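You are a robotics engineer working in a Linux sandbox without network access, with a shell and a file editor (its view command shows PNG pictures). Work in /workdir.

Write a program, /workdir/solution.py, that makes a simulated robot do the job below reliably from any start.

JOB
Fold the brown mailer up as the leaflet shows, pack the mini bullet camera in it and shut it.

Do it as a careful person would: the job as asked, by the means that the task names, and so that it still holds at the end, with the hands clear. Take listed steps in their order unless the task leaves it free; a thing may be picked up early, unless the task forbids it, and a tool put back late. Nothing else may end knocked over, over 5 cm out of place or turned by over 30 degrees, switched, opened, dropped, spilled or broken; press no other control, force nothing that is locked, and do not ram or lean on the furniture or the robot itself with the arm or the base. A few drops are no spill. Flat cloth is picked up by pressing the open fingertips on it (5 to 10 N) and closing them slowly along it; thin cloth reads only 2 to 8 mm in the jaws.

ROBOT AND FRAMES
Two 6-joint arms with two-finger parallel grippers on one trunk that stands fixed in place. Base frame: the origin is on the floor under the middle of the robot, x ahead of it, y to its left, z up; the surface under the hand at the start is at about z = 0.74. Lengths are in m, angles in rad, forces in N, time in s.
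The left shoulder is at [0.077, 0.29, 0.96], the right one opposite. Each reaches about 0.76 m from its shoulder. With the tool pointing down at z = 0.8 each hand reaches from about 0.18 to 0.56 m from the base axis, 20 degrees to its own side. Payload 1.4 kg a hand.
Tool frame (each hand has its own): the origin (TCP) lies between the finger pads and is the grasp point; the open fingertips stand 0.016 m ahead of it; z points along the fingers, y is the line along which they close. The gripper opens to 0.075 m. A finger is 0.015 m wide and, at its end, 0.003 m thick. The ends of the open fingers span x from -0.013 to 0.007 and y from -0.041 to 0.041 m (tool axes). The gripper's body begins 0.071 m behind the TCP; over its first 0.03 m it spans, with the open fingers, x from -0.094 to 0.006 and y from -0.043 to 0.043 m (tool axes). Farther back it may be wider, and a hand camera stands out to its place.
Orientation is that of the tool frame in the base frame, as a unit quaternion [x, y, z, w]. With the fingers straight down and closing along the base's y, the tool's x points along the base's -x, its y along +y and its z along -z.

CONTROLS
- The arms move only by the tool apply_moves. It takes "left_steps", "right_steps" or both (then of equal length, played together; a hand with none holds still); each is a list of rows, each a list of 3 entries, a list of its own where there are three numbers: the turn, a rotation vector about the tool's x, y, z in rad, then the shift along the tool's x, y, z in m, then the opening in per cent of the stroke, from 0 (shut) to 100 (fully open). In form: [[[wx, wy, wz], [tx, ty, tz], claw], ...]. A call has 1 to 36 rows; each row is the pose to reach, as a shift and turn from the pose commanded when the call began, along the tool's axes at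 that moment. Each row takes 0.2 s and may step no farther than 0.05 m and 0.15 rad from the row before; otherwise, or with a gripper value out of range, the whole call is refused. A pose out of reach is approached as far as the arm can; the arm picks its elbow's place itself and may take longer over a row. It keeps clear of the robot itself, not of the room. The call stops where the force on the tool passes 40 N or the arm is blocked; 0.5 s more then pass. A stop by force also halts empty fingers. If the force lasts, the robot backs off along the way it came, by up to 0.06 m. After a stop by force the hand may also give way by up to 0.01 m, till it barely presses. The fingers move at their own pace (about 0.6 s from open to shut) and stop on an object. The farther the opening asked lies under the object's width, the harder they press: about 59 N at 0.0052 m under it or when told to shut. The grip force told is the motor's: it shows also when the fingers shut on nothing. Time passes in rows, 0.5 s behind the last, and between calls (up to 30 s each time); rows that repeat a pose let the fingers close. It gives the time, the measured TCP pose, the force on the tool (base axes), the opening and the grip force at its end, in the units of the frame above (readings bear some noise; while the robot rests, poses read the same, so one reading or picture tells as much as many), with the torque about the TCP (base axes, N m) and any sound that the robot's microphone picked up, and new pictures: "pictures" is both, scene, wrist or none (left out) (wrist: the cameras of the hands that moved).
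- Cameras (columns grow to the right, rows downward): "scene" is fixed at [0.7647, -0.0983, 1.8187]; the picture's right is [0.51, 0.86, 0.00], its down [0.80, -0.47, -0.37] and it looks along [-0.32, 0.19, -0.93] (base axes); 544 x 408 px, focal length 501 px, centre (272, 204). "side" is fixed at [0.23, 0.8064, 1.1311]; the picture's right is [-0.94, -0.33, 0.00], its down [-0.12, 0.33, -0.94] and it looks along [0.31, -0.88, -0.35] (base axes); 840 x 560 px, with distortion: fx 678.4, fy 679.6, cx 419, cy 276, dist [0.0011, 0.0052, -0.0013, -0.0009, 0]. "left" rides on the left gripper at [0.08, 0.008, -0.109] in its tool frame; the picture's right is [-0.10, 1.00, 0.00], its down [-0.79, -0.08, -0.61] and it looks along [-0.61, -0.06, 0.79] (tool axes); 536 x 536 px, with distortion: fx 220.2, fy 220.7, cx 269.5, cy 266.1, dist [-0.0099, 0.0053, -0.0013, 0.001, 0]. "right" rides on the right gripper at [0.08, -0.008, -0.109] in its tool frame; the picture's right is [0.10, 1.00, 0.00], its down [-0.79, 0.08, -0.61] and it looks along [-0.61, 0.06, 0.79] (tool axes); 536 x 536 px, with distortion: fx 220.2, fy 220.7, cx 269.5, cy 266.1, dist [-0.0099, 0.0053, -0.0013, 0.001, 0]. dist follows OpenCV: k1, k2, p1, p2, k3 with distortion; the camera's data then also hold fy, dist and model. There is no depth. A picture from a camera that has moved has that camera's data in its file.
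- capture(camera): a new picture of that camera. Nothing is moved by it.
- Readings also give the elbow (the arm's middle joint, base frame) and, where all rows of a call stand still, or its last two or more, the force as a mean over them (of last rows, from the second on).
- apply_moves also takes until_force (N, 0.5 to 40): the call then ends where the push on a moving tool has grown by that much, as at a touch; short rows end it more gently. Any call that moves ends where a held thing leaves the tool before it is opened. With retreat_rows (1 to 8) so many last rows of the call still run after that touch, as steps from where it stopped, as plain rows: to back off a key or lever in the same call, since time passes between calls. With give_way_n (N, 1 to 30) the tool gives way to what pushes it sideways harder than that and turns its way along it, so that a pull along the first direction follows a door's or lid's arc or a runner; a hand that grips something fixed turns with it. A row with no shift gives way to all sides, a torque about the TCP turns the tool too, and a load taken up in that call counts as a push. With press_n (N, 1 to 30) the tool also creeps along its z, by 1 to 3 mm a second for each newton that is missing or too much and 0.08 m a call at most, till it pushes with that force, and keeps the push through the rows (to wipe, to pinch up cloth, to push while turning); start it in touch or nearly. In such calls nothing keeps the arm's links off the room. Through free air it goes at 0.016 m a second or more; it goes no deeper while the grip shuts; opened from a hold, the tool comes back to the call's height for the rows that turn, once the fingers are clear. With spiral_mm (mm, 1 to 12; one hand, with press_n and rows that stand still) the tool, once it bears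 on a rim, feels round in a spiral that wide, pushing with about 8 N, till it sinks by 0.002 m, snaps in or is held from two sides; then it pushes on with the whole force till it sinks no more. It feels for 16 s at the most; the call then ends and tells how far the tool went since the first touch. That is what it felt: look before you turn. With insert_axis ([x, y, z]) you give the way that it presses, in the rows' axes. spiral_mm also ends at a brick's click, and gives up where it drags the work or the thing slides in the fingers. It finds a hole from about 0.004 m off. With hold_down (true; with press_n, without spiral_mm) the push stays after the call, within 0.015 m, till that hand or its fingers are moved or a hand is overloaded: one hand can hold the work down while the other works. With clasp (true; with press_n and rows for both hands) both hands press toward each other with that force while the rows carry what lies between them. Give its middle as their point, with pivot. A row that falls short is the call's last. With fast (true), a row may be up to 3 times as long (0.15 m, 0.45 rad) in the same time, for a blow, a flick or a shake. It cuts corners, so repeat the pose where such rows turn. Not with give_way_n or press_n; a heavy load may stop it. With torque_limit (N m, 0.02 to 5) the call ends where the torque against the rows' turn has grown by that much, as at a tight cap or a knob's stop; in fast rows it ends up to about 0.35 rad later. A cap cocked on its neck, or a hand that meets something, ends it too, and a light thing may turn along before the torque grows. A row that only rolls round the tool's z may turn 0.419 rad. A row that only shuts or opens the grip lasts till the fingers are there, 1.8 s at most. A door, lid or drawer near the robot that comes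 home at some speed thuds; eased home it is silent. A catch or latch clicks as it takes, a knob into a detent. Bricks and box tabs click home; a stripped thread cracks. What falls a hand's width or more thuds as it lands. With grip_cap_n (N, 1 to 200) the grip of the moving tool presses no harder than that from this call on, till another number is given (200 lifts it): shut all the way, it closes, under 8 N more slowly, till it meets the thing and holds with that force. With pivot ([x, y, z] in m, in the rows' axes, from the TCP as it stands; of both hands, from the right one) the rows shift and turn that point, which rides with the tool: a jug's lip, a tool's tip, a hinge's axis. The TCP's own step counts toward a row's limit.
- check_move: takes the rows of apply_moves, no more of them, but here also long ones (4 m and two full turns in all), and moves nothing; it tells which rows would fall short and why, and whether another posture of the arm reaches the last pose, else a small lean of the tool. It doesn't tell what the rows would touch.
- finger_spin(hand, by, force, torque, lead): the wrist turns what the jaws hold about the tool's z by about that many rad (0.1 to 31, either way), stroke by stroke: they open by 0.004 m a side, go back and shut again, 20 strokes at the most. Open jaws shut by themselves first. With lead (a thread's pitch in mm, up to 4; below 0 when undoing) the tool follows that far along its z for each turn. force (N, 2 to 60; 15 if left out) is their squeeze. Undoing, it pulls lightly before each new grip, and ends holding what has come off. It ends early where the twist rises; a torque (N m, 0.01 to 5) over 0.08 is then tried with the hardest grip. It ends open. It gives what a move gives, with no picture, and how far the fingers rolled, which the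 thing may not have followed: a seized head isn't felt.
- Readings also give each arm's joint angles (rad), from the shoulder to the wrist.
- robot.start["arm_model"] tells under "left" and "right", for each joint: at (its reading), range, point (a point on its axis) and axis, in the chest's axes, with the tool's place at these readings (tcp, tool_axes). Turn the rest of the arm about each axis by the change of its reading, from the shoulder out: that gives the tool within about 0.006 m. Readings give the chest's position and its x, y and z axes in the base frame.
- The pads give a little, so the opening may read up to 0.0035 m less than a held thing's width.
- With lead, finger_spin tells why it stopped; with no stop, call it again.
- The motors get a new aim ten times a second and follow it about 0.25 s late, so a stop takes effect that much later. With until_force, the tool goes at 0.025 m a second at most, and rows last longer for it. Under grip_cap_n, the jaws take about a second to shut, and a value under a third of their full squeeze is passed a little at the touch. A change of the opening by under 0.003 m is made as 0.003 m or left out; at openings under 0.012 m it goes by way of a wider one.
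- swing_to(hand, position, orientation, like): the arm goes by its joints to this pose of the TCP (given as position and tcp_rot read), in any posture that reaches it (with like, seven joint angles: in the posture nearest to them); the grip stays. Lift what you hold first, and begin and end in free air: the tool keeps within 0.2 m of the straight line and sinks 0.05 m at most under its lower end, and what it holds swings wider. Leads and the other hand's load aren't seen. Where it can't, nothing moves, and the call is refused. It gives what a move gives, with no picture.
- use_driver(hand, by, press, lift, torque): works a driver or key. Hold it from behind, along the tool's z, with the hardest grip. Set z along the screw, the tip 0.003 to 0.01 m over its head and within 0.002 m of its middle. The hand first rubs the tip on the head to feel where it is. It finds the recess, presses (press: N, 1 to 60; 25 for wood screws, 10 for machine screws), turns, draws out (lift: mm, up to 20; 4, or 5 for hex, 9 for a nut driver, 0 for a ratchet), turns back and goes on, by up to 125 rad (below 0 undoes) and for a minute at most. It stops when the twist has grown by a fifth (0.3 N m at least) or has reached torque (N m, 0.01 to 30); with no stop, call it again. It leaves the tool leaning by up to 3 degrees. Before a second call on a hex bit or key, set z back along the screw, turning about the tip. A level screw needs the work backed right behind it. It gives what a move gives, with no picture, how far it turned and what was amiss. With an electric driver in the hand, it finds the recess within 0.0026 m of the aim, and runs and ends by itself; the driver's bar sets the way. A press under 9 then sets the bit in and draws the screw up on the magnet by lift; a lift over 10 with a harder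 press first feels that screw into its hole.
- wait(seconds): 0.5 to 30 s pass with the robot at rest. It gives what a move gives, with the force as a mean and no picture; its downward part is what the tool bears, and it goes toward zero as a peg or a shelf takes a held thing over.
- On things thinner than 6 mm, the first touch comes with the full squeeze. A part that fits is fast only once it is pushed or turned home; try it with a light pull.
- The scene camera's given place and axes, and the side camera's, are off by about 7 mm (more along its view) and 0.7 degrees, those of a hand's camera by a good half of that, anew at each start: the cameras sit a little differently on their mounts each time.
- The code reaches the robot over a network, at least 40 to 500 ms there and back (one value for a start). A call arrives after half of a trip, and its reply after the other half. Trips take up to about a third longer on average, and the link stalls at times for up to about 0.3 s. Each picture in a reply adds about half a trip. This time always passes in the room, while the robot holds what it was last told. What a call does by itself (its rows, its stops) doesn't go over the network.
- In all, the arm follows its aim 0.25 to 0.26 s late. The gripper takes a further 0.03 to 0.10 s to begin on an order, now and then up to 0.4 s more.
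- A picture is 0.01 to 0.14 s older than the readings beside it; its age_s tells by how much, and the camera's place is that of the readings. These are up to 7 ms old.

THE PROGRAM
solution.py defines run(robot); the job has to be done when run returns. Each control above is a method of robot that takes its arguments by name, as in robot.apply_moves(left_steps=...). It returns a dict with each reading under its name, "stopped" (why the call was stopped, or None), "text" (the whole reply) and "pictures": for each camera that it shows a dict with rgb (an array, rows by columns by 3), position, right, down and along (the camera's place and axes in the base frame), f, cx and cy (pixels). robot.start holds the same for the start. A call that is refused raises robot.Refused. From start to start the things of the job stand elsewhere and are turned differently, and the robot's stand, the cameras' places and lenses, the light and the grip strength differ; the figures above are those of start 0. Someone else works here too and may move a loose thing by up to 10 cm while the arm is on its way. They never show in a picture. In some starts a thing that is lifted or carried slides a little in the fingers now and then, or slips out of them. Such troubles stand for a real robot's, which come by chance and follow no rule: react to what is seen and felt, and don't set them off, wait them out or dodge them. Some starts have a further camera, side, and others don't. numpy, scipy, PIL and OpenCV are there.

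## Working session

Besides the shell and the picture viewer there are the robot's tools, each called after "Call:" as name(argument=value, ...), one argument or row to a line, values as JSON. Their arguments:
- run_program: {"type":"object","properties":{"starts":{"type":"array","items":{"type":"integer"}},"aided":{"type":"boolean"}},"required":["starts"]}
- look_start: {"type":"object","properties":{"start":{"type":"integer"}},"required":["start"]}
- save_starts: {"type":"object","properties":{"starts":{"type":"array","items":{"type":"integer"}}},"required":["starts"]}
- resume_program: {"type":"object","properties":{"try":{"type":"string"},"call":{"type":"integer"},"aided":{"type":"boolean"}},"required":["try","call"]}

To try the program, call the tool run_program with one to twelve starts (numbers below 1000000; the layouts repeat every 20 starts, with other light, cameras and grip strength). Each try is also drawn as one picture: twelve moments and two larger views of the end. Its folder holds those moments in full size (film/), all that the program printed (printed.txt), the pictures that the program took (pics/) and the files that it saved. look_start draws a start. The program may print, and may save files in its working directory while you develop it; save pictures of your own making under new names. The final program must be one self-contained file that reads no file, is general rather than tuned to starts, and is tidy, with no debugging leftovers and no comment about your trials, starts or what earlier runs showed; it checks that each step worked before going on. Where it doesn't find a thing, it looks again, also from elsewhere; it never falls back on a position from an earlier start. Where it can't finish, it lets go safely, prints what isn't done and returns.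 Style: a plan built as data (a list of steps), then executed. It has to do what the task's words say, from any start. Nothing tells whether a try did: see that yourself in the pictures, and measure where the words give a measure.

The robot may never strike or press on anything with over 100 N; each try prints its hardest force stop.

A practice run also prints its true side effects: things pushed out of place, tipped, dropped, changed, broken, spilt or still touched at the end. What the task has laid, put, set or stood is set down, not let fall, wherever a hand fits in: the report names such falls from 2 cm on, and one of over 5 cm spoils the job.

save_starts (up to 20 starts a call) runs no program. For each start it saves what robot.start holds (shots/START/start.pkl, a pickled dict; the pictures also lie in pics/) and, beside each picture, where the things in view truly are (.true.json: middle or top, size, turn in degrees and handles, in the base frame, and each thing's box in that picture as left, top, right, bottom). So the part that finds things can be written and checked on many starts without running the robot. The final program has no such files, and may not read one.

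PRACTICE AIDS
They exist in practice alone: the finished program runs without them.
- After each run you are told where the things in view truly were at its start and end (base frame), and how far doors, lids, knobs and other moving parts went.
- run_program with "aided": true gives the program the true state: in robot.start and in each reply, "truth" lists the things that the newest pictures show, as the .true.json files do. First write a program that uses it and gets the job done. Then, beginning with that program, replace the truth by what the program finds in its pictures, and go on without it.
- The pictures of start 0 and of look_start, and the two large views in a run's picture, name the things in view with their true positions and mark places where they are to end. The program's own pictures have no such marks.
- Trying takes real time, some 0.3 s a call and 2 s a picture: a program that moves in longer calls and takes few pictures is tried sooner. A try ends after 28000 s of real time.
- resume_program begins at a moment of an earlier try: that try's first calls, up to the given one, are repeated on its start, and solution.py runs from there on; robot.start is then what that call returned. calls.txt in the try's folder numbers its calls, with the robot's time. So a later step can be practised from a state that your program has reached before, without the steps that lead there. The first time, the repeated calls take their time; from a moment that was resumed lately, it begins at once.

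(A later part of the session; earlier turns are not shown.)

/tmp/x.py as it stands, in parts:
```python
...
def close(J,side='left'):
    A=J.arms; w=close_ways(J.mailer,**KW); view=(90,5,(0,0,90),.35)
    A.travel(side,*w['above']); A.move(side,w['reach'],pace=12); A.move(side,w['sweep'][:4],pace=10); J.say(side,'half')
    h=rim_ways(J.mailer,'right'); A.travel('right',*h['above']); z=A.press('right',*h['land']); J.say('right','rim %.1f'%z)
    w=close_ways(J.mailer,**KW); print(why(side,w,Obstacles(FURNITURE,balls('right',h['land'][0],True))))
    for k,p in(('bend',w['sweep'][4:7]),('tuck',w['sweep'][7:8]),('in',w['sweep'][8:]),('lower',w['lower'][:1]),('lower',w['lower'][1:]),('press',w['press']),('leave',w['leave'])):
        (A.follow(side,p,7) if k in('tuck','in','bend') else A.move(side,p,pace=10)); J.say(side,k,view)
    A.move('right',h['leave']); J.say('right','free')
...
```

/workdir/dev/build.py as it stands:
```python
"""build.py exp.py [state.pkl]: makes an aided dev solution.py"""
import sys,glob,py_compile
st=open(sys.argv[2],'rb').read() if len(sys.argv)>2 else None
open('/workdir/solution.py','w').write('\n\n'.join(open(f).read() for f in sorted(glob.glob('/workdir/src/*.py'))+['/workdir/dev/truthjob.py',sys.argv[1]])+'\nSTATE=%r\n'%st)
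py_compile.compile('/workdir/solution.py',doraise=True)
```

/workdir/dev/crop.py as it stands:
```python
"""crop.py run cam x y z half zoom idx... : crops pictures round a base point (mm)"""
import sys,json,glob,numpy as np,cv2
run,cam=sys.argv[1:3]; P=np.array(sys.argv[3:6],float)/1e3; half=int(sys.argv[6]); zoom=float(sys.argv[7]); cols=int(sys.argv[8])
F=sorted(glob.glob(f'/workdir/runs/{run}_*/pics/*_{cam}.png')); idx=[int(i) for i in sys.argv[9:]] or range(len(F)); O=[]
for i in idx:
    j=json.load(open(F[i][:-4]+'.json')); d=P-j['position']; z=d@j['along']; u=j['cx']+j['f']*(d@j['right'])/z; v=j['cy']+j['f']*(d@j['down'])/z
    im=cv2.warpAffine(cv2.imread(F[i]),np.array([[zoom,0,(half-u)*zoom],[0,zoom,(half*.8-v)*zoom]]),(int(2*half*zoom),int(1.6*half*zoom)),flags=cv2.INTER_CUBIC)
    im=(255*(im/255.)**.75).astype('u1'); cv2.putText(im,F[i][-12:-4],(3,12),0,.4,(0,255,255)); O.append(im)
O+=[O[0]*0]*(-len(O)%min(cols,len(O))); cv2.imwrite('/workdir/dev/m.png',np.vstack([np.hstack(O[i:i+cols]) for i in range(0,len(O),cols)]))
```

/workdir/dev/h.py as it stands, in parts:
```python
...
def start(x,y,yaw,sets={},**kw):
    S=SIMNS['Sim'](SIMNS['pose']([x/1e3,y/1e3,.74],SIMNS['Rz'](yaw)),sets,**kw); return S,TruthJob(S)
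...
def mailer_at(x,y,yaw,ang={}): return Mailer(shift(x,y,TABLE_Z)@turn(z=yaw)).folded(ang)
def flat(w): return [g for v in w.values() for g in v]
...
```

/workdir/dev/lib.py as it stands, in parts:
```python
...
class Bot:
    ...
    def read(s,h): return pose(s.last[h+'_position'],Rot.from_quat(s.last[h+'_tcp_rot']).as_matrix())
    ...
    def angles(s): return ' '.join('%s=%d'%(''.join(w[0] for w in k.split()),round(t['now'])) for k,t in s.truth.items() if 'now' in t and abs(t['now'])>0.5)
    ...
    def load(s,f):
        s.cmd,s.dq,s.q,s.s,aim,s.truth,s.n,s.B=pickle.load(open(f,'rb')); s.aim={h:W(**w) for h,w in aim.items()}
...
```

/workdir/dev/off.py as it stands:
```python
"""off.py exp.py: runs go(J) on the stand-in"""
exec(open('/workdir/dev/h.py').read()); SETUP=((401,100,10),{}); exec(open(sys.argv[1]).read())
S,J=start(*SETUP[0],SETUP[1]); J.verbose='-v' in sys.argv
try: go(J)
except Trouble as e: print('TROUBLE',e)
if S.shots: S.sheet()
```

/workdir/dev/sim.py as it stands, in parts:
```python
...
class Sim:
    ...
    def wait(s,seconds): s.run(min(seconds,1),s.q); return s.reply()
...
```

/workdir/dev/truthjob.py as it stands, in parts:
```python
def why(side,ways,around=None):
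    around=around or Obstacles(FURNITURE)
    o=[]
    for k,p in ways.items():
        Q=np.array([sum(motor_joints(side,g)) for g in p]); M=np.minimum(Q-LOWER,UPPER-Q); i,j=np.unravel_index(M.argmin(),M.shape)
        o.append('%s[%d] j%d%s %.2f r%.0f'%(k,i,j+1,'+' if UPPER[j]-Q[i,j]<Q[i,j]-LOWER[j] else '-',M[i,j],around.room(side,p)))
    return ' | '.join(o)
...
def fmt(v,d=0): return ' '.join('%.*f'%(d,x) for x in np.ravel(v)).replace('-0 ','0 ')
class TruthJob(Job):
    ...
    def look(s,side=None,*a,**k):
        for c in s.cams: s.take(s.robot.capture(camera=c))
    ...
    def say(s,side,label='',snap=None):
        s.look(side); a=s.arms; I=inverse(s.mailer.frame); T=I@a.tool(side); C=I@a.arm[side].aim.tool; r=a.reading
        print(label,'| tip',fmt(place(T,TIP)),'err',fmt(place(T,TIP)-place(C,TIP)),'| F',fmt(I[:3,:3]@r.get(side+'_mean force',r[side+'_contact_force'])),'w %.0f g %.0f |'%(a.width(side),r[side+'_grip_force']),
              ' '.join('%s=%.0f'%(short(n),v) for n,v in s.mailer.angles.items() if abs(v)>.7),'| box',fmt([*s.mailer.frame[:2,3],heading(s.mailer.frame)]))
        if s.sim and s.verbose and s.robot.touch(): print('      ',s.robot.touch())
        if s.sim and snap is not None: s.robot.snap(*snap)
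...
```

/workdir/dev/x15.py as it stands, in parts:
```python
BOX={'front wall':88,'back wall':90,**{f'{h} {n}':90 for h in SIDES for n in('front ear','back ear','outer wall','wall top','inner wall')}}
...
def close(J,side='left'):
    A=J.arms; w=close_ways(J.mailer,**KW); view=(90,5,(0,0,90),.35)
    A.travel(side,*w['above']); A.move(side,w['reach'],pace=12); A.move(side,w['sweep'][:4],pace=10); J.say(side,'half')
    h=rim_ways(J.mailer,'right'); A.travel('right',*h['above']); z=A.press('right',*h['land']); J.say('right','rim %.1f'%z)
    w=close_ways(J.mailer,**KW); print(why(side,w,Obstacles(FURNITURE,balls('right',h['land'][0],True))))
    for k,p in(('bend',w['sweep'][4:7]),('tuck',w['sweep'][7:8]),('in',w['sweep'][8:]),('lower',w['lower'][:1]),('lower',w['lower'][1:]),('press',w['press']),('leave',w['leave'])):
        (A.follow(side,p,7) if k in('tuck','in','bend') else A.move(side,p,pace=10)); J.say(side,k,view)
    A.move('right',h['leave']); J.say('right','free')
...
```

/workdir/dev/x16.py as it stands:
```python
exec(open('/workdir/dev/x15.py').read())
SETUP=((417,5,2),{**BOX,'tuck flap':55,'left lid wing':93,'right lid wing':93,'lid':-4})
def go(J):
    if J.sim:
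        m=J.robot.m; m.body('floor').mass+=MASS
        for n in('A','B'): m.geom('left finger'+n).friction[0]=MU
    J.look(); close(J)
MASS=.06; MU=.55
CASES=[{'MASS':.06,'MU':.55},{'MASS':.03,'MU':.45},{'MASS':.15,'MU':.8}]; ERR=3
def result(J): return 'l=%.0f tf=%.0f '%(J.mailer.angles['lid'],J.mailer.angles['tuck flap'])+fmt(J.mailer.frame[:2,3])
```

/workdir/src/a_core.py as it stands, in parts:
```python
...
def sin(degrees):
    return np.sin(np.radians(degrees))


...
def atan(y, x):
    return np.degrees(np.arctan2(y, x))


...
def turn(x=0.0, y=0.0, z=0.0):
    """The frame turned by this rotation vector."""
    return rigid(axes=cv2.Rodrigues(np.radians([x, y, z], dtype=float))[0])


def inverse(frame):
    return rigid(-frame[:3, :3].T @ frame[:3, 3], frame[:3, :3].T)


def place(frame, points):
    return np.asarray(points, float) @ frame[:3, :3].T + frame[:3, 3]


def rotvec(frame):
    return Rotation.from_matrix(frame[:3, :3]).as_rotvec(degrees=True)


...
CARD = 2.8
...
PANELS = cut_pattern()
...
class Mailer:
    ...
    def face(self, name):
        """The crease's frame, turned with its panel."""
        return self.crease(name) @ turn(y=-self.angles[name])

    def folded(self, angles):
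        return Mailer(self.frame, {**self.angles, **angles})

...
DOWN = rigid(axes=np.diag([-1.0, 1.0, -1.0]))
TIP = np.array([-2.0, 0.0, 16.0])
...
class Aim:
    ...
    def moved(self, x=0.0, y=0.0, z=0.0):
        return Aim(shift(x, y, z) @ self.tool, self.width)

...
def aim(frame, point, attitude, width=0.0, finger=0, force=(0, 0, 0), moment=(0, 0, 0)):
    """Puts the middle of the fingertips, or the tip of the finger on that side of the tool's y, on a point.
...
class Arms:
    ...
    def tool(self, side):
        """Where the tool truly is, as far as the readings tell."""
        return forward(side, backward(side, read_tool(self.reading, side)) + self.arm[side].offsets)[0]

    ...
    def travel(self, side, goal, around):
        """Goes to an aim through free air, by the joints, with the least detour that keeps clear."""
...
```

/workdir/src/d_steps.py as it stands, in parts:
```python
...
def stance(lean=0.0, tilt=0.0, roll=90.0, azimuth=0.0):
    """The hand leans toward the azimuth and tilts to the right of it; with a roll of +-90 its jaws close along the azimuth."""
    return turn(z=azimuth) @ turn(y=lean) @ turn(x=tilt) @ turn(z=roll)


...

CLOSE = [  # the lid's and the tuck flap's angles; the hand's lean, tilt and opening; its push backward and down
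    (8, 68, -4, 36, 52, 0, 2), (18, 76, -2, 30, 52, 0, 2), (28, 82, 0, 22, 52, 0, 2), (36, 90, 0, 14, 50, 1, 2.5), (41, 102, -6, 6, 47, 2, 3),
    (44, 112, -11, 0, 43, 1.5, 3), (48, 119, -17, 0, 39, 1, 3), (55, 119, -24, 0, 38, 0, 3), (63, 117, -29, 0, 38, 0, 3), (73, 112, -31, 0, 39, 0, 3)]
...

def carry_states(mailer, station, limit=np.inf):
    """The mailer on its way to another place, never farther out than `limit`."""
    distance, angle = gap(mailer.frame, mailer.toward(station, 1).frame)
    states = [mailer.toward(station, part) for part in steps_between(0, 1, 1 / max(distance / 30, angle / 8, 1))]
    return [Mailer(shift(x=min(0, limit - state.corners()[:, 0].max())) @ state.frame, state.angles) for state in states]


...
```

Call:
resume_program(
  try="051_start0",
  call=457,
  aided=true,
)

```text
start 0: the program ran to its end; ended at 642 s after 95 calls; force stops 0; side effects: none; picture: runs/053_start0/film.png
truly, at the start (base frame, m): brown mailer middle [0.401, 0.1, 0.741], turned -80.0 degrees; mini bullet camera middle [0.537, -0.235, 0.761], turned 145.0 degrees; brown mailer inside top [0.405, 0.101, 0.743], turned -80.0 degrees; brown mailer front wall middle [0.319, 0.086, 0.741], turned to 0.0 degrees (shut 90.0, open 0.0); brown mailer left front ear middle [0.301, 0.199, 0.741], turned to -0.0 degrees (shut 90.0, open 0.0); brown mailer left outer wall middle [0.38, 0.221, 0.741], turned to -0.0 degrees (shut 90.0, open 0.0); brown mailer right front ear middle [0.339, -0.025, 0.741], turned to -0.0 degrees (shut 90.0, open 0.0); brown mailer left wall top middle [0.375, 0.253, 0.741], turned to 0.0 degrees (shut 90.0, open 0.0); brown mailer back wall middle [0.483, 0.114, 0.741], turned to -0.0 degrees (shut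 90.0, open 0.0); brown mailer left inner wall middle [0.369, 0.284, 0.741], turned to 0.0 degrees (shut 90.0, open 0.0); brown mailer right outer wall middle [0.421, -0.02, 0.741], turned to -0.0 degrees (shut 90.0, open 0.0); brown mailer left back ear middle [0.462, 0.226, 0.741], turned to 0.0 degrees (shut 90.0, open 0.0); brown mailer right wall top middle [0.427, -0.052, 0.741], turned to 0.0 degrees (shut 90.0, open 0.0); brown mailer right back ear middle [0.5, 0.002, 0.741], turned to 0.0 degrees (shut 90.0, open 0.0); brown mailer right inner wall middle [0.432, -0.084, 0.741], turned to 0.0 degrees (shut 90.0, open 0.0); brown mailer lid middle [0.563, 0.128, 0.741], turned to -0.0 degrees (shut 90.0, open 0.0)
truly, at the end (base frame, m): brown mailer middle [0.418, 0.008, 0.741], turned -85.0 degrees; mini bullet camera middle [0.422, 0.009, 0.764], turned 178.0 degrees; brown mailer right lid wing middle [0.422, -0.075, 0.815], turned to 87.9 degrees (shut 90.0, open 0.0); brown mailer right wall top middle [0.425, -0.082, 0.8], turned to 87.0 degrees (shut 90.0, open 0.0); brown mailer left lid wing middle [0.409, 0.09, 0.815], turned to 87.9 degrees (shut 90.0, open 0.0); brown mailer right outer wall middle [0.425, -0.086, 0.771], turned to 89.5 degrees (shut 90.0, open 0.0); brown mailer tuck flap middle [0.363, 0.003, 0.857], turned to 50.4 degrees (shut 90.0, open 0.0); brown mailer right inner wall middle [0.425, -0.078, 0.771], turned to 92.3 degrees (shut 90.0, open 0.0); brown mailer left wall top middle [0.411, 0.098, 0.799], turned to 91.7 degrees (shut 90.0, open 0.0); brown mailer left front ear middle [0.381, 0.095, 0.769], turned to 89.5 degrees (shut 90.0, open 0.0); brown mailer left outer wall middle [0.411, 0.101, 0.771], turned to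 89.5 degrees (shut 90.0, open 0.0); brown mailer left inner wall middle [0.411, 0.094, 0.771], turned to 87.6 degrees (shut 90.0, open 0.0); brown mailer lid middle [0.429, 0.009, 0.831], turned to 51.6 degrees (shut 90.0, open 0.0); brown mailer front wall middle [0.365, 0.004, 0.77], turned to 90.6 degrees (shut 90.0, open 0.0); brown mailer back wall middle [0.471, 0.012, 0.771], turned to 91.1 degrees (shut 90.0, open 0.0)
truly, parts that move: brown mailer front wall turns from 90 (shut) to 0 (open) degrees: 0 at the start, 0 to 90.6 on the way, 90.6 at the end; brown mailer left front ear turns from 90 (shut) to 0 (open) degrees: -0 at the start, -0 to 89.6 on the way, 89.5 at the end; brown mailer left outer wall turns from 90 (shut) to 0 (open) degrees: -0 at the start, -0 to 90 on the way, 89.5 at the end; brown mailer right front ear turns from 90 (shut) to 0 (open) degrees: -0 at the start, -0 to 90.1 on the way, 89.5 at the end; brown mailer left wall top turns from 90 (shut) to 0 (open) degrees: 0 at the start, 0 to 94.3 on the way, 91.7 at the end; brown mailer back wall turns from 90 (shut) to 0 (open) degrees: -0 at the start, -0 to 91.3 on the way, 91.1 at the end; brown mailer left inner wall turns from 90 (shut) to 0 (open) degrees: 0 at the start, 0 to 87.6 on the way, 87.6 at the end; brown mailer right outer wall turns from 90 (shut) to 0 (open) degrees: -0 at the start, -0 to 90.5 on the way, 89.5 at the end
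ow=90 rwt=85 riw=94 rlw=126 | box 419 7 4
squeezed | tip 53 -59 104 err 4 -7 -1 | F -3 -2 1 w 11 g 1 | fw=89 bw=89 tf=51 lfe=90 lbe=90 low=90 lwt=93 liw=88 llw=85 rfe=90 rbe=90 row=90 rwt=85 riw=94 rlw=161 | box 419 7 4
free | tip 41 -128 104 err 1 0 -1 | F -3 1 1 w 56 g 0 | fw=89 bw=90 tf=51 lfe=90 lbe=90 low=90 lwt=93 liw=88 llw=85 rfe=90 rbe=90 row=90 rwt=85 riw=94 rlw=88 | box 419 7 4
MARK wings call 497
half | tip -8 31 127 err 5 1 2 | F -2 3 2 w 52 g 0 | fw=89 bw=91 l=34 tf=84 lfe=90 lbe=90 low=90 lwt=92 liw=88 llw=86 rfe=90 rbe=90 row=90 rwt=85 riw=94 rlw=88 | box 418 7 5
rim -9.3 | tip 4 -92 52 err -4 -1 -0 | F -1 -4 23 w 7 g 2 | fw=89 bw=91 l=34 tf=83 lfe=90 lbe=90 low=90 lwt=92 liw=88 llw=86 rfe=90 rbe=90 row=90 rwt=85 riw=94 rlw=88 | box 418 7 5
above[0] j5- 1.03 r128 | reach[0] j5- 1.03 r113 | sweep[3] j4+ 0.60 r18 | lower[1] j4+ 0.64 r15 | press[0] j4+ 0.66 r15 | leave[0] j4+ 0.48 r20
bend | tip -19 32 97 err -3 2 -2 | F -1 -2 2 w 39 g 2 | fw=89 bw=91 l=52 tf=101 lfe=90 lbe=90 low=90 lwt=92 liw=88 llw=88 rfe=90 rbe=90 row=90 rwt=86 riw=94 rlw=89 | box 418 7 5
tuck | tip -27 31 86 err -6 2 -5 | F -5 3 3 w 38 g 2 | fw=90 bw=91 l=62 tf=96 lfe=90 lbe=90 low=90 lwt=92 liw=88 llw=88 rfe=90 rbe=90 row=90 rwt=86 riw=93 rlw=89 | box 418 8 5
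in | tip -33 31 72 err -3 2 -0 | F -6 4 4 w 38 g 2 | fw=91 bw=91 l=72 tf=90 lfe=90 lbe=90 low=90 lwt=92 liw=88 llw=88 rfe=90 rbe=90 row=90 rwt=86 riw=93 rlw=89 | box 418 8 4
lower | tip -37 29 71 err -2 1 -3 | F -2 2 2 w 42 g 0 | fw=91 bw=91 l=75 tf=62 lfe=90 lbe=90 low=90 lwt=92 liw=88 llw=88 rfe=90 rbe=90 row=90 rwt=87 riw=93 rlw=89 | box 418 8 4
lower | tip -45 28 59 err 5 0 -0 | F -4 4 4 w 66 g 0 | fw=91 bw=91 l=85 tf=56 lfe=90 lbe=90 low=90 lwt=92 liw=88 llw=89 rfe=90 rbe=90 row=90 rwt=87 riw=93 rlw=88 | box 418 8 4
press | tip -47 28 58 err 4 0 -1 | F -2 3 7 w 66 g 0 | fw=91 bw=91 l=86 tf=50 lfe=90 lbe=90 low=90 lwt=92 liw=88 llw=89 rfe=90 rbe=90 row=90 rwt=87 riw=93 rlw=88 | box 418 8 4
leave | tip -47 30 108 err 4 2 -1 | F 0 1 -2 w 66 g 0 | fw=91 bw=91 l=53 tf=50 lfe=90 lbe=90 low=90 lwt=92 liw=88 llw=88 rfe=90 rbe=90 row=90 rwt=87 riw=93 rlw=89 | box 418 8 4
free | tip 11 -117 83 err 1 0 -1 | F 1 -1 -1 w 6 g 0 | fw=91 bw=91 l=53 tf=50 lfe=90 lbe=90 low=90 lwt=92 liw=88 llw=88 rfe=90 rbe=90 row=90 rwt=87 riw=92 rlw=88 | box 418 8 4
later | tip -100 134 148 err 1 0 -1 | F 1 -2 1 w 66 g 0 | fw=91 bw=91 l=52 tf=50 lfe=90 lbe=90 low=90 lwt=92 liw=88 llw=88 rfe=90 rbe=90 row=90 rwt=87 riw=92 rlw=88 | box 418 8 5
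```

```bash
cd /workdir && ls runs/053_start0/pics | tail -40 | tr '\n' ' '; python3 dev/crop.py 053 side 418 8 810 110 2 4 -12 -11 -10 -9 -8 -7 -6 -5 -4 -3 -2 -1
```

```text
575_scene.json 575_scene.png 576_side.json 576_side.png 584_scene.json 584_scene.png 585_side.json 585_side.png 589_scene.json 589_scene.png 590_side.json 590_side.png 597_scene.json 597_scene.png 598_side.json 598_side.png 600_scene.json 600_scene.png 601_side.json 601_side.png 603_scene.json 603_scene.png 604_side.json 604_side.png 606_scene.json 606_scene.png 607_side.json 607_side.png 609_scene.json 609_scene.png 610_side.json 610_side.png 612_scene.json 612_scene.png 613_side.json 613_side.png 618_scene.json 618_scene.png 619_side.json 619_side.png 
```

View /workdir/dev/m.png

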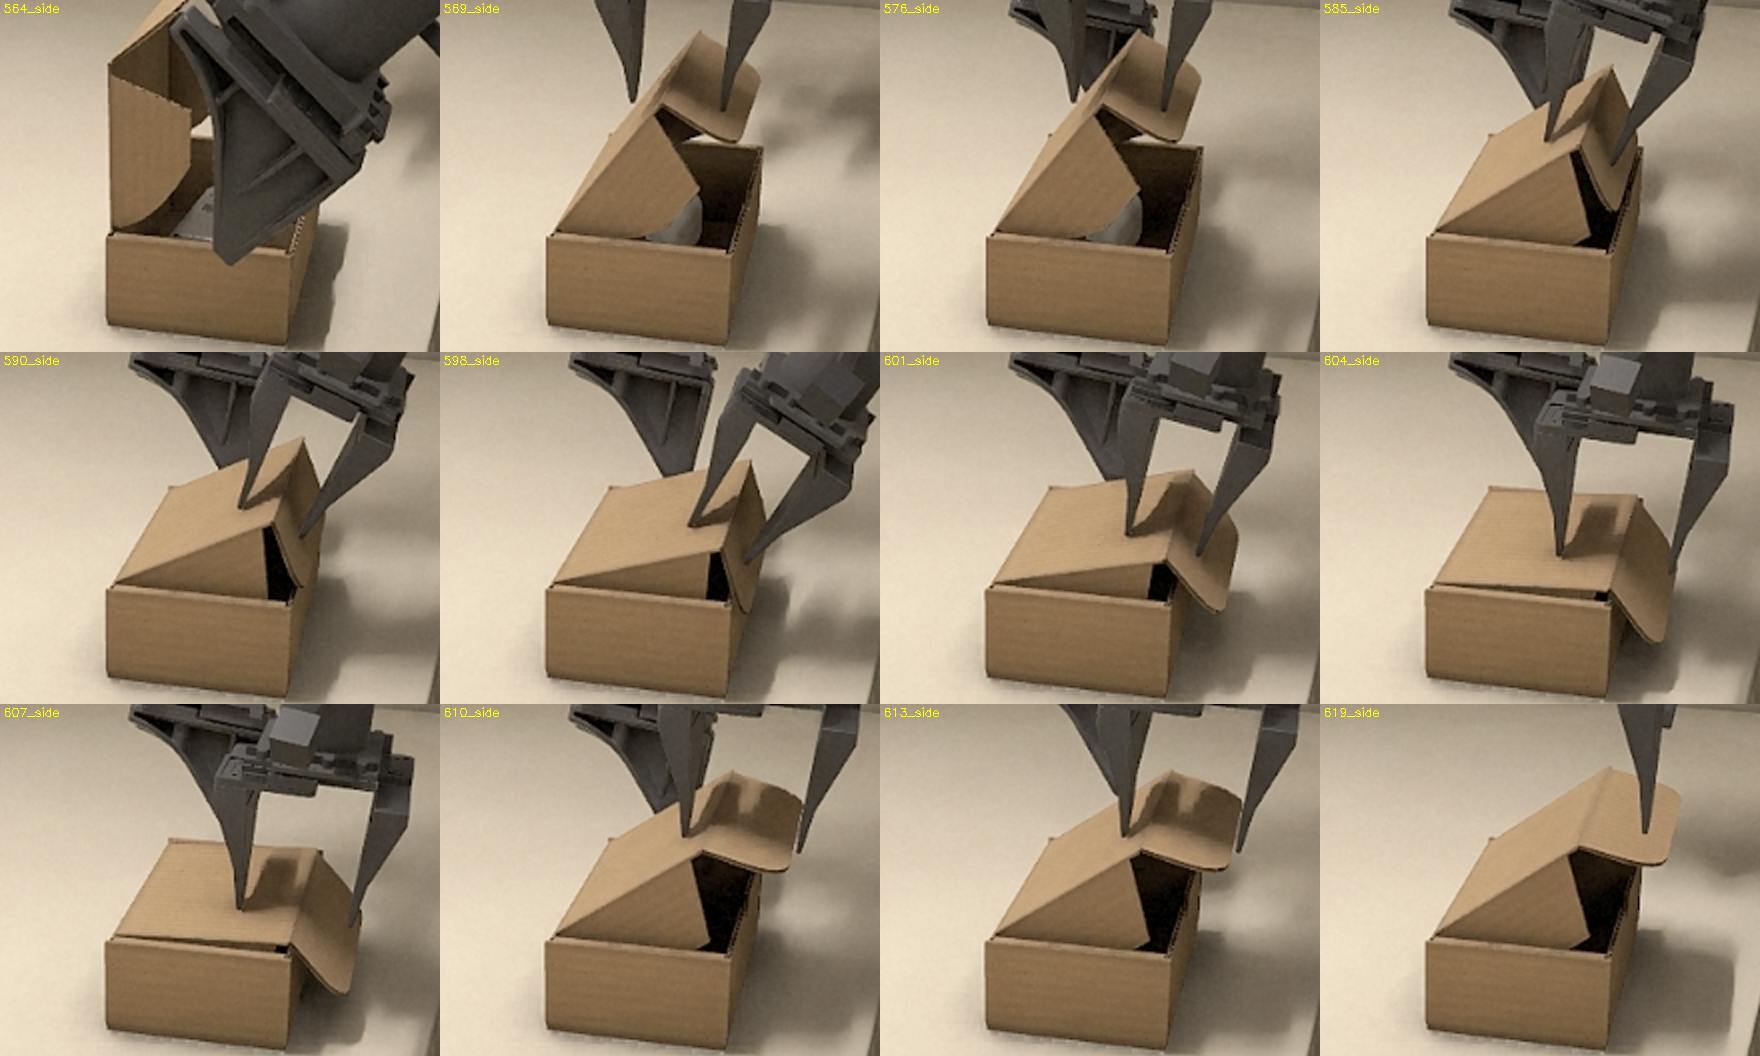

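```bash
cd /workdir
python3 - <<'EOF'
import re
s=open('src/d_steps.py').read()
i=s.index('CLOSE = ['); j=s.index('def carry_states')
new='''CLOSE = [  # the lid's and the tuck flap's angles; how far below the ridge the two fingers bear; the hand's tilt
    (8, 68, 37, 20, 36), (18, 76, 37, 21, 30), (28, 82, 37, 22, 22), (35, 90, 37, 24, 14), (39, 102, 37, 28, 6), (42, 114, 37, 32, 0),
    (44, 126, 36, 35, 0), (47, 137, 35, 36, 0), (55, 137, 35, 38, 0), (63, 134, 35, 41, 0), (71, 126, 33, 43, 0)]


def close_ways(mailer, along=30.0, flip=-1, press=8.0):
    """The jaws pinch the ridge between lid and tuck flap and take it down till the flap is inside; the far finger presses the lid home."""
    def state(lid, tuck):
        return mailer.folded({'lid': lid + 90 - mailer.angles['back wall'], 'tuck flap': tuck})

    def on(state, name, out):
        return place(inverse(mailer.frame) @ state.face(name), (out, along, -CARD / 2))

    def pinch(lid, tuck, near, far, tilt):
        near, far = on(state(lid, tuck), 'tuck flap', near), on(state(lid, tuck), 'lid', PANELS['lid'].length - far)
        du, _, dz = far - near
        spare = np.interp(tuck, (90, 114), (8, 0))
        push = (np.interp(tuck, (85, 110), (0, 2)), 0, -2)
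        return aim(mailer.frame, near + (0, 0, 7 * sin(tilt)), stance(-max(atan(dz, du), 0), -tilt, 90 * flip), np.hypot(du, dz) + spare, flip, push)

    def lower(lid, lean, width, push=3.0):
        return aim(mailer.frame, on(state(lid, 90), 'lid', 64), stance(lean, 0, 90 * flip), width, -flip, (0, 0, -push))

    first = pinch(mailer.angles['back wall'] + mailer.angles['lid'] - 90, mailer.angles['tuck flap'], 37, 12, 40)
    return {'above': [first.moved(z=25)], 'reach': [first], 'sweep': [pinch(*key) for key in CLOSE],
            'lower': [lower(75, -20, 46), lower(78, -5, 70), lower(90, -3, 70)],
            'press': [lower(90, -3, 70, press)], 'leave': [lower(90, -3, 70).moved(z=50)]}


'''
open('src/d_steps.py','w').write(s[:i]+new+s[j:])
s=open('dev/x15.py').read()
s=s.replace("for k,p in(('bend',w['sweep'][4:7]),('tuck',w['sweep'][7:8]),('in',w['sweep'][8:])","for k,p in(('bend',w['sweep'][4:6]),('bend',w['sweep'][6:8]),('tuck',w['sweep'][8:9]),('in',w['sweep'][9:])")
open('dev/x15.py','w').write(s)
EOF
cat > /tmp/t.py <<'EOF'
exec(open('/workdir/dev/h.py').read())
m=mailer_at(418,7,4,{**BOX,'tuck flap':52})
w=close_ways(m)
for g in flat(w): print(fmt(place(inverse(m.frame)@g.tool,TIP)),fmt(rotvec(inverse(m.frame)@g.tool@DOWN@turn(z=90))),'%.0f'%g.width)
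print(why('left',w))
EOF
python3 /tmp/t.py; python3 dev/off.py dev/x16.py
```

```text
53 30 217 -40 0 -0 55
53 30 192 -40 0 -0 55
33 30 177 -36 0 0 58
13 30 161 -30 0 0 56
-3 30 143 -22 0 0 55
-10 30 127 -14 -2 -0 54
-13 30 117 -6 -9 -0 48
-13 30 109 0 -15 -0 40
-10 30 105 0 -18 -0 35
-8 30 101 0 -24 -0 29
-13 30 92 0 -28 -0 29
-16 30 81 0 -30 -0 33
-20 30 71 0 -30 0 38
-29 30 69 0 -20 0 46
-43 30 71 0 -5 -0 70
-45 30 59 0 -3 -0 70
-45 30 59 0 -3 -0 70
-45 30 109 0 -3 -0 70
above[0] j4+ 0.54 r239 | reach[0] j4+ 0.63 r214 | sweep[3] j4+ 0.60 r123 | lower[1] j4+ 0.64 r133 | press[0] j4+ 0.64 r142 | leave[0] j4+ 0.48 r158
half | tip -9 30 128 err 1 0 1 | F -6 6 1 w 54 g 1 | fw=88 bw=91 l=27 tf=96 lfe=90 lbe=90 low=90 lwt=90 liw=90 llw=93 rfe=90 rbe=90 row=90 rwt=90 riw=90 rlw=93 | box 417 5 2
rim -3.2 | tip 9 -91 62 err -1 1 3 | F 1 -3 18 w 7 g 0 | fw=89 bw=91 l=27 tf=98 lfe=90 lbe=90 low=90 lwt=90 liw=90 llw=93 rfe=90 rbe=90 row=90 rwt=90 riw=90 rlw=93 | box 416 6 1
above[0] j5- 1.08 r136 | reach[0] j3+ 1.03 r120 | sweep[3] j4+ 0.59 r24 | lower[1] j4+ 0.65 r14 | press[0] j4+ 0.65 r14 | leave[0] j4+ 0.49 r24
bend | tip -10 29 112 err 5 0 2 | F 0 1 6 w 40 g 3 | fw=89 bw=91 l=37 tf=118 lfe=90 lbe=90 low=90 lwt=90 liw=90 llw=93 rfe=90 rbe=90 row=90 rwt=90 riw=90 rlw=93 | box 416 6 1
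bend | tip -8 29 102 err 2 0 1 | F 5 -5 2 w 29 g 3 | fw=89 bw=91 l=44 tf=138 lfe=90 lbe=90 low=90 lwt=90 liw=90 llw=93 rfe=90 rbe=90 row=90 rwt=90 riw=90 rlw=93 | box 416 6 1
tuck | tip -13 29 93 err 1 0 1 | F 0 0 6 w 30 g 3 | fw=89 bw=91 l=52 tf=137 lfe=90 lbe=90 low=90 lwt=90 liw=90 llw=93 rfe=90 rbe=90 row=90 rwt=90 riw=90 rlw=93 | box 416 7 1
in | tip -23 29 70 err -1 0 -1 | F -1 1 -2 w 38 g 2 | fw=89 bw=91 l=71 tf=125 lfe=90 lbe=90 low=90 lwt=90 liw=90 llw=93 rfe=90 rbe=90 row=91 rwt=90 riw=90 rlw=93 | box 416 7 1
lower | tip -29 29 67 err 2 0 -2 | F -4 5 2 w 46 g 2 | fw=89 bw=91 l=75 tf=103 lfe=90 lbe=90 low=90 lwt=90 liw=90 llw=93 rfe=90 rbe=90 row=91 rwt=90 riw=90 rlw=93 | box 416 7 1
lower | tip -43 28 56 err 3 0 -3 | F -5 6 2 w 70 g 0 | fw=89 bw=91 l=91 tf=88 lfe=90 lbe=90 low=90 lwt=90 liw=90 llw=93 rfe=90 rbe=90 row=91 rwt=90 riw=90 rlw=93 | box 416 7 1
press | tip -44 28 56 err 1 0 -3 | F -5 5 7 w 70 g 0 | fw=89 bw=91 l=92 tf=87 lfe=90 lbe=90 low=90 lwt=90 liw=90 llw=93 rfe=90 rbe=90 row=91 rwt=90 riw=90 rlw=93 | box 415 7 1
leave | tip -46 26 110 err -1 -2 1 | F -1 1 -3 w 70 g 0 | fw=89 bw=91 l=77 tf=99 lfe=90 lbe=90 low=90 lwt=90 liw=90 llw=93 rfe=90 rbe=90 row=91 rwt=90 riw=90 rlw=93 | box 415 7 1
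free | tip 13 -118 84 err 0 0 0 | F 1 1 -2 w 7 g 0 | fw=88 bw=91 l=77 tf=99 lfe=90 lbe=90 low=90 lwt=90 liw=90 llw=93 rfe=89 rbe=90 row=90 rwt=90 riw=90 rlw=93 | box 415 7 1
```

View /workdir/dev/m.png

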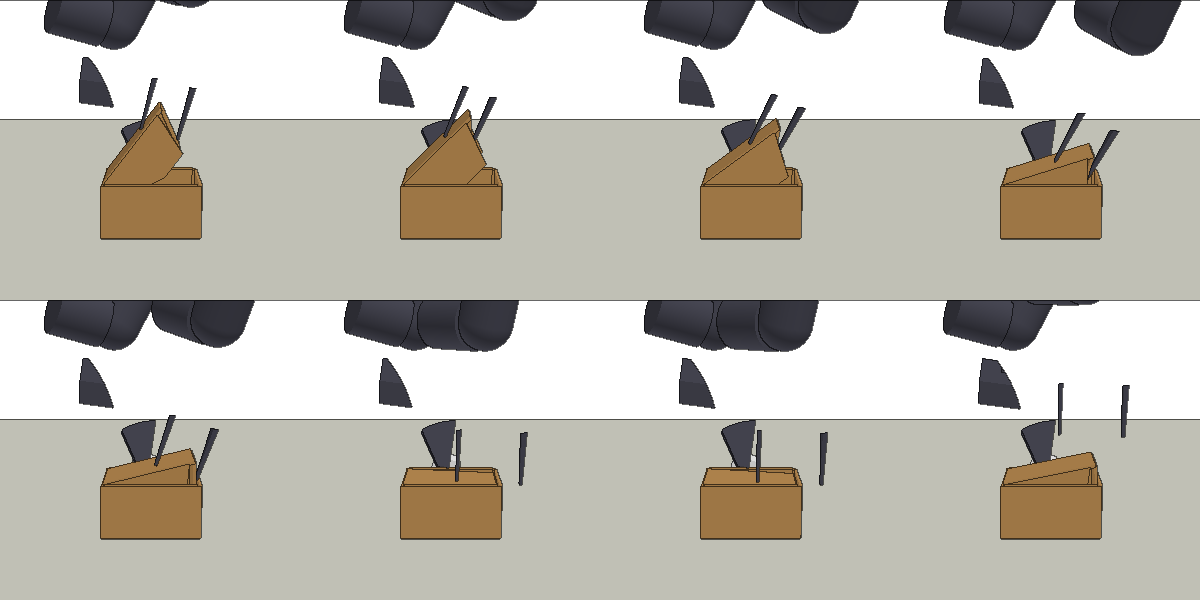

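```bash
cd /workdir && cat > dev/x18.py <<'EOF'
def go(J):
    J.look(); A=J.arms; close(J); A.travel('left',A.arm['left'].aim.moved(-60,100,40)); A.travel('right',A.arm['right'].aim.moved(-60,-60,40)); J.robot.wait(seconds=20); J.say('left','later')
EOF
cat dev/x15.py dev/x18.py > /tmp/x.py; python3 dev/build.py /tmp/x.py runs/053_start0/state_wings.pkl
```

```text
(no output)
```

Call:
resume_program(
  try="053_start0",
  call=497,
  aided=true,
)

```text
start 0: the program ran to its end; ended at 651 s after 65 calls; force stops 0; side effects: none; picture: runs/054_start0/film.png
truly, at the start (base frame, m): brown mailer middle [0.401, 0.1, 0.741], turned -80.0 degrees; mini bullet camera middle [0.537, -0.235, 0.761], turned 145.0 degrees; brown mailer inside top [0.405, 0.101, 0.743], turned -80.0 degrees; brown mailer front wall middle [0.319, 0.086, 0.741], turned to 0.0 degrees (shut 90.0, open 0.0); brown mailer left front ear middle [0.301, 0.199, 0.741], turned to -0.0 degrees (shut 90.0, open 0.0); brown mailer left outer wall middle [0.38, 0.221, 0.741], turned to -0.0 degrees (shut 90.0, open 0.0); brown mailer right front ear middle [0.339, -0.025, 0.741], turned to -0.0 degrees (shut 90.0, open 0.0); brown mailer left wall top middle [0.375, 0.253, 0.741], turned to 0.0 degrees (shut 90.0, open 0.0); brown mailer back wall middle [0.483, 0.114, 0.741], turned to -0.0 degrees (shut 90.0, open 0.0); brown mailer left inner wall middle [0.369, 0.284, 0.741], turned to 0.0 degrees (shut 90.0, open 0.0); brown mailer right outer wall middle [0.421, -0.02, 0.741], turned to -0.0 degrees (shut 90.0, open 0.0); brown mailer left back ear middle [0.462, 0.226, 0.741], turned to 0.0 degrees (shut 90.0, open 0.0); brown mailer right wall top middle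 [0.427, -0.052, 0.741], turned to 0.0 degrees (shut 90.0, open 0.0); brown mailer right back ear middle [0.5, 0.002, 0.741], turned to 0.0 degrees (shut 90.0, open 0.0); brown mailer right inner wall middle [0.432, -0.084, 0.741], turned to 0.0 degrees (shut 90.0, open 0.0); brown mailer lid middle [0.563, 0.128, 0.741], turned to -0.0 degrees (shut 90.0, open 0.0)
truly, at the end (base frame, m): brown mailer middle [0.417, 0.008, 0.741], turned -85.0 degrees; mini bullet camera middle [0.421, 0.009, 0.764], turned 178.0 degrees; brown mailer right wall top middle [0.425, -0.082, 0.799], turned to 93.7 degrees (shut 90.0, open 0.0); brown mailer right front ear middle [0.394, -0.085, 0.769], turned to 89.5 degrees (shut 90.0, open 0.0); brown mailer right outer wall middle [0.425, -0.085, 0.771], turned to 89.6 degrees (shut 90.0, open 0.0); brown mailer right lid wing middle [0.425, -0.075, 0.776], turned to 88.0 degrees (shut 90.0, open 0.0); brown mailer right inner wall middle [0.425, -0.079, 0.771], turned to 86.5 degrees (shut 90.0, open 0.0); brown mailer left wall top middle [0.409, 0.098, 0.799], turned to 91.7 degrees (shut 90.0, open 0.0); brown mailer right back ear middle [0.455, -0.079, 0.769], turned to 89.5 degrees (shut 90.0, open 0.0); brown mailer left lid wing middle [0.41, 0.09, 0.776], turned to 88.9 degrees (shut 90.0, open 0.0); brown mailer left outer wall middle [0.409, 0.101, 0.771], turned to 89.5 degrees (shut 90.0, open 0.0); brown mailer left inner wall middle [0.409, 0.094, 0.771], turned to 87.6 degrees (shut 90.0, open 0.0); brown mailer front wall middle [0.363, 0.003, 0.77], turned to 89.1 degrees (shut 90.0, open 0.0); brown mailer tuck flap middle [0.366, 0.003, 0.769], turned to 88.4 degrees (shut 90.0, open 0.0); brown mailer lid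 middle [0.417, 0.008, 0.797], turned to 91.1 degrees (shut 90.0, open 0.0); brown mailer back wall middle [0.47, 0.013, 0.771], turned to 91.3 degrees (shut 90.0, open 0.0)
truly, parts that move: brown mailer front wall turns from 90 (shut) to 0 (open) degrees: 0 at the start, 0 to 89.5 on the way, 89.1 at the end; brown mailer left front ear turns from 90 (shut) to 0 (open) degrees: -0 at the start, -0 to -0 on the way, -0 at the end; brown mailer left outer wall turns from 90 (shut) to 0 (open) degrees: -0 at the start, -0 to 89.9 on the way, 89.5 at the end; brown mailer right front ear turns from 90 (shut) to 0 (open) degrees: -0 at the start, -0 to 90.1 on the way, 89.5 at the end; brown mailer left wall top turns from 90 (shut) to 0 (open) degrees: 0 at the start, 0 to 93 on the way, 91.7 at the end; brown mailer back wall turns from 90 (shut) to 0 (open) degrees: -0 at the start, -0 to 91.3 on the way, 91.3 at the end; brown mailer left inner wall turns from 90 (shut) to 0 (open) degrees: 0 at the start, 0 to 87.6 on the way, 87.6 at the end; brown mailer right outer wall turns from 90 (shut) to 0 (open) degrees: -0 at the start, -0 to 90.5 on the way, 89.6 at the end
half | tip -7 31 129 err 1 1 2 | F -2 2 1 w 56 g 1 | fw=89 bw=91 l=36 tf=78 lfe=90 lbe=90 low=90 lwt=92 liw=88 llw=86 rfe=90 rbe=90 row=90 rwt=85 riw=94 rlw=88 | box 417 7 5
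rim -9.2 | tip 5 -92 52 err -3 -1 -1 | F -1 -3 22 w 7 g 3 | fw=89 bw=91 l=37 tf=77 lfe=90 lbe=90 low=90 lwt=92 liw=88 llw=86 rfe=90 rbe=90 row=90 rwt=91 riw=89 rlw=88 | box 417 7 5
above[0] j5- 1.06 r130 | reach[0] j3+ 1.04 r115 | sweep[3] j4+ 0.61 r21 | lower[1] j4+ 0.64 r13 | press[0] j4+ 0.64 r13 | leave[0] j4+ 0.48 r19
bend | tip -16 31 107 err -1 2 -2 | F 0 -3 2 w 40 g 1 | fw=89 bw=91 l=46 tf=99 lfe=90 lbe=90 low=90 lwt=92 liw=88 llw=88 rfe=90 rbe=90 row=90 rwt=93 riw=88 rlw=89 | box 417 8 5
bend | tip -12 30 101 err -2 1 -1 | F -3 1 5 w 27 g 2 | fw=89 bw=91 l=49 tf=126 lfe=90 lbe=90 low=90 lwt=92 liw=88 llw=88 rfe=90 rbe=90 row=90 rwt=93 riw=87 rlw=89 | box 417 8 5
tuck | tip -13 30 94 err 1 1 2 | F -1 1 4 w 28 g 4 | fw=89 bw=91 l=52 tf=130 lfe=90 lbe=90 low=90 lwt=92 liw=88 llw=88 rfe=90 rbe=90 row=90 rwt=94 riw=87 rlw=89 | box 417 8 5
in | tip -20 29 72 err 2 0 1 | F -1 1 1 w 37 g 2 | fw=90 bw=91 l=68 tf=121 lfe=90 lbe=90 low=90 lwt=92 liw=88 llw=88 rfe=90 rbe=90 row=90 rwt=94 riw=86 rlw=88 | box 417 8 5
lower | tip -26 29 69 err 4 0 -1 | F -1 2 3 w 47 g 0 | fw=90 bw=91 l=70 tf=103 lfe=90 lbe=90 low=90 lwt=92 liw=88 llw=88 rfe=90 rbe=90 row=90 rwt=94 riw=86 rlw=88 | box 417 8 5
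lower | tip -39 28 59 err 8 -1 0 | F -2 3 2 w 70 g 0 | fw=90 bw=91 l=84 tf=95 lfe=90 lbe=90 low=90 lwt=92 liw=88 llw=89 rfe=90 rbe=90 row=90 rwt=94 riw=86 rlw=88 | box 417 8 5
press | tip -42 28 52 err 4 -1 -7 | F 0 0 6 w 70 g 1 | fw=89 bw=91 l=91 tf=88 lfe=90 lbe=90 low=90 lwt=92 liw=88 llw=89 rfe=90 rbe=90 row=90 rwt=94 riw=86 rlw=88 | box 417 8 5
leave | tip -44 31 106 err 2 2 -3 | F 3 -4 -1 w 70 g 0 | fw=89 bw=91 l=91 tf=88 lfe=90 lbe=90 low=90 lwt=92 liw=88 llw=89 rfe=90 rbe=90 row=90 rwt=94 riw=86 rlw=88 | box 417 8 5
free | tip 7 -119 82 err -1 -2 -2 | F 0 0 -2 w 7 g 0 | fw=89 bw=91 l=91 tf=88 lfe=90 lbe=90 low=90 lwt=92 liw=88 llw=89 rfe=90 rbe=90 row=90 rwt=94 riw=86 rlw=88 | box 417 8 5
later | tip -98 133 149 err -1 -1 0 | F 2 -1 0 w 70 g 0 | fw=89 bw=91 l=91 tf=88 lfe=90 lbe=90 low=90 lwt=92 liw=88 llw=89 rfe=90 rbe=90 row=90 rwt=94 riw=86 rlw=88 | box 417 8 5
```

```bash
cd /workdir; python3 dev/crop.py 054 side 418 8 810 110 1.5 4 -11 -10 -9 -8 -7 -6 -4 -1; cp src/d_steps.py dev/d_steps_v1.py; cp src/a_core.py dev/a_core_v1.py
```

```text
(no output)
```

View /workdir/dev/m.png

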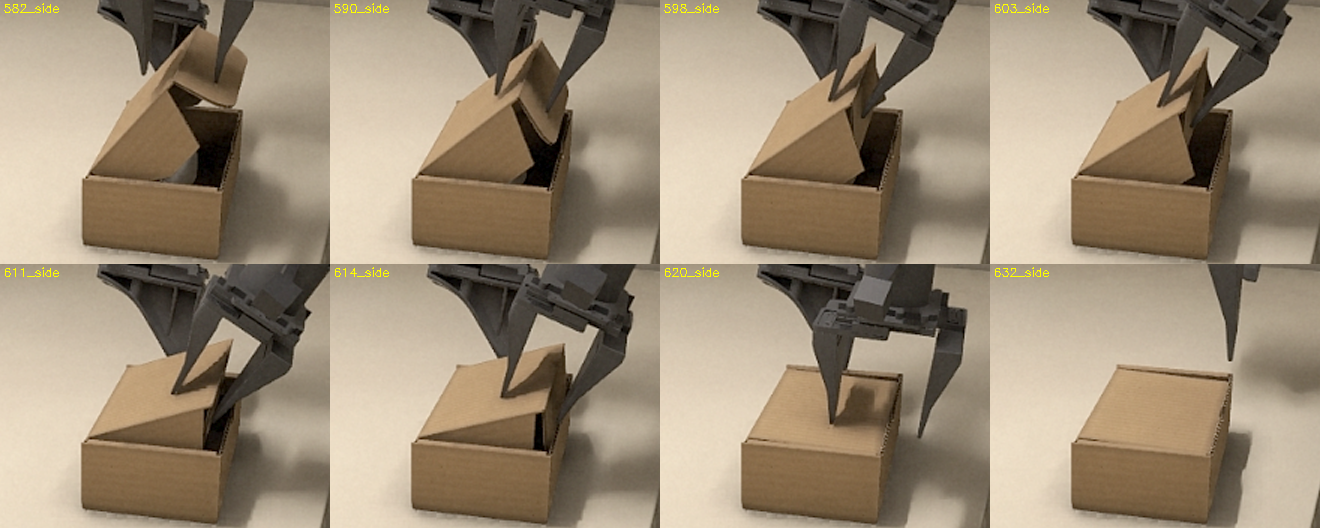

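```bash
cd /workdir && python3 - <<'EOF'
import cv2,numpy as np,glob
O=[]
for s in range(20):
    im=cv2.imread(glob.glob(f'shots/{s}/pics/*scene.png')[0]); im=cv2.resize(im,(400,300),interpolation=cv2.INTER_AREA); cv2.putText(im,str(s),(3,18),0,.6,(0,0,255),2); O.append(im)
cv2.imwrite('dev/m.png',np.vstack([np.hstack(O[i:i+5]) for i in range(0,20,5)]))
EOF
ls shots/3 shots/3/pics; cat shots/3/pics/*scene.json; echo; cat shots/3/pics/*left.json; echo; python3 -c "
import pickle
s=pickle.load(open('shots/3/start.pkl','rb')); print([k for k in s]); print({k:(v if k!='rgb' else v.shape) for k,v in s['pictures']['left'].items()})"
```

```text
shots/3:
pics
start.pkl

shots/3/pics:
000_left.json
000_left.png
000_left.true.json
000_right.json
000_right.png
000_right.true.json
000_scene.json
000_scene.png
000_scene.true.json
000_side.json
000_side.png
000_side.true.json
{"position": [0.1864, -0.2105, 1.8116], "right": [0.8519, -0.5238, 0.0], "down": [-0.5005, -0.814, -0.2947], "along": [0.1543, 0.251, -0.9556], "f": 350.4, "cx": 272.0, "cy": 204.0, "age_s": 0.046}
{"position": [0.2115, 0.2746, 1.0879], "right": [0.0989, 0.9951, 0.0056], "down": [0.7818, -0.0812, 0.6182], "along": [0.6157, -0.0568, -0.786], "f": 220.2, "cx": 269.5, "cy": 266.1, "fy": 220.7, "dist": [-0.0099, 0.0053, -0.0013, 0.001, 0], "model": "radial", "age_s": 0.04}
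['stopped', 'text', 't', 'left_position', 'left_tcp_rot', 'left_contact_force', 'left_ft_torque', 'left_width', 'left_grip_force', 'left_joint angles', 'left_elbow', 'right_position', 'right_tcp_rot', 'right_contact_force', 'right_ft_torque', 'right_width', 'right_grip_force', 'right_joint angles', 'right_elbow', 'chest position', 'chest axes', 'pictures', 'arm_model']
{'position': array([0.2115, 0.2746, 1.0879]), 'right': array([0.0989, 0.9951, 0.0056]), 'down': array([ 0.7818, -0.0812,  0.6182]), 'along': array([ 0.6157, -0.0568, -0.786 ]), 'f': 220.2, 'cx': 269.5, 'cy': 266.1, 'fy': 220.7, 'dist': array([-0.0099,  0.0053, -0.0013,  0.001 ,  0.    ]), 'model': 'radial', 'age_s': 0.04, 'rgb': (536, 536, 3)}
```

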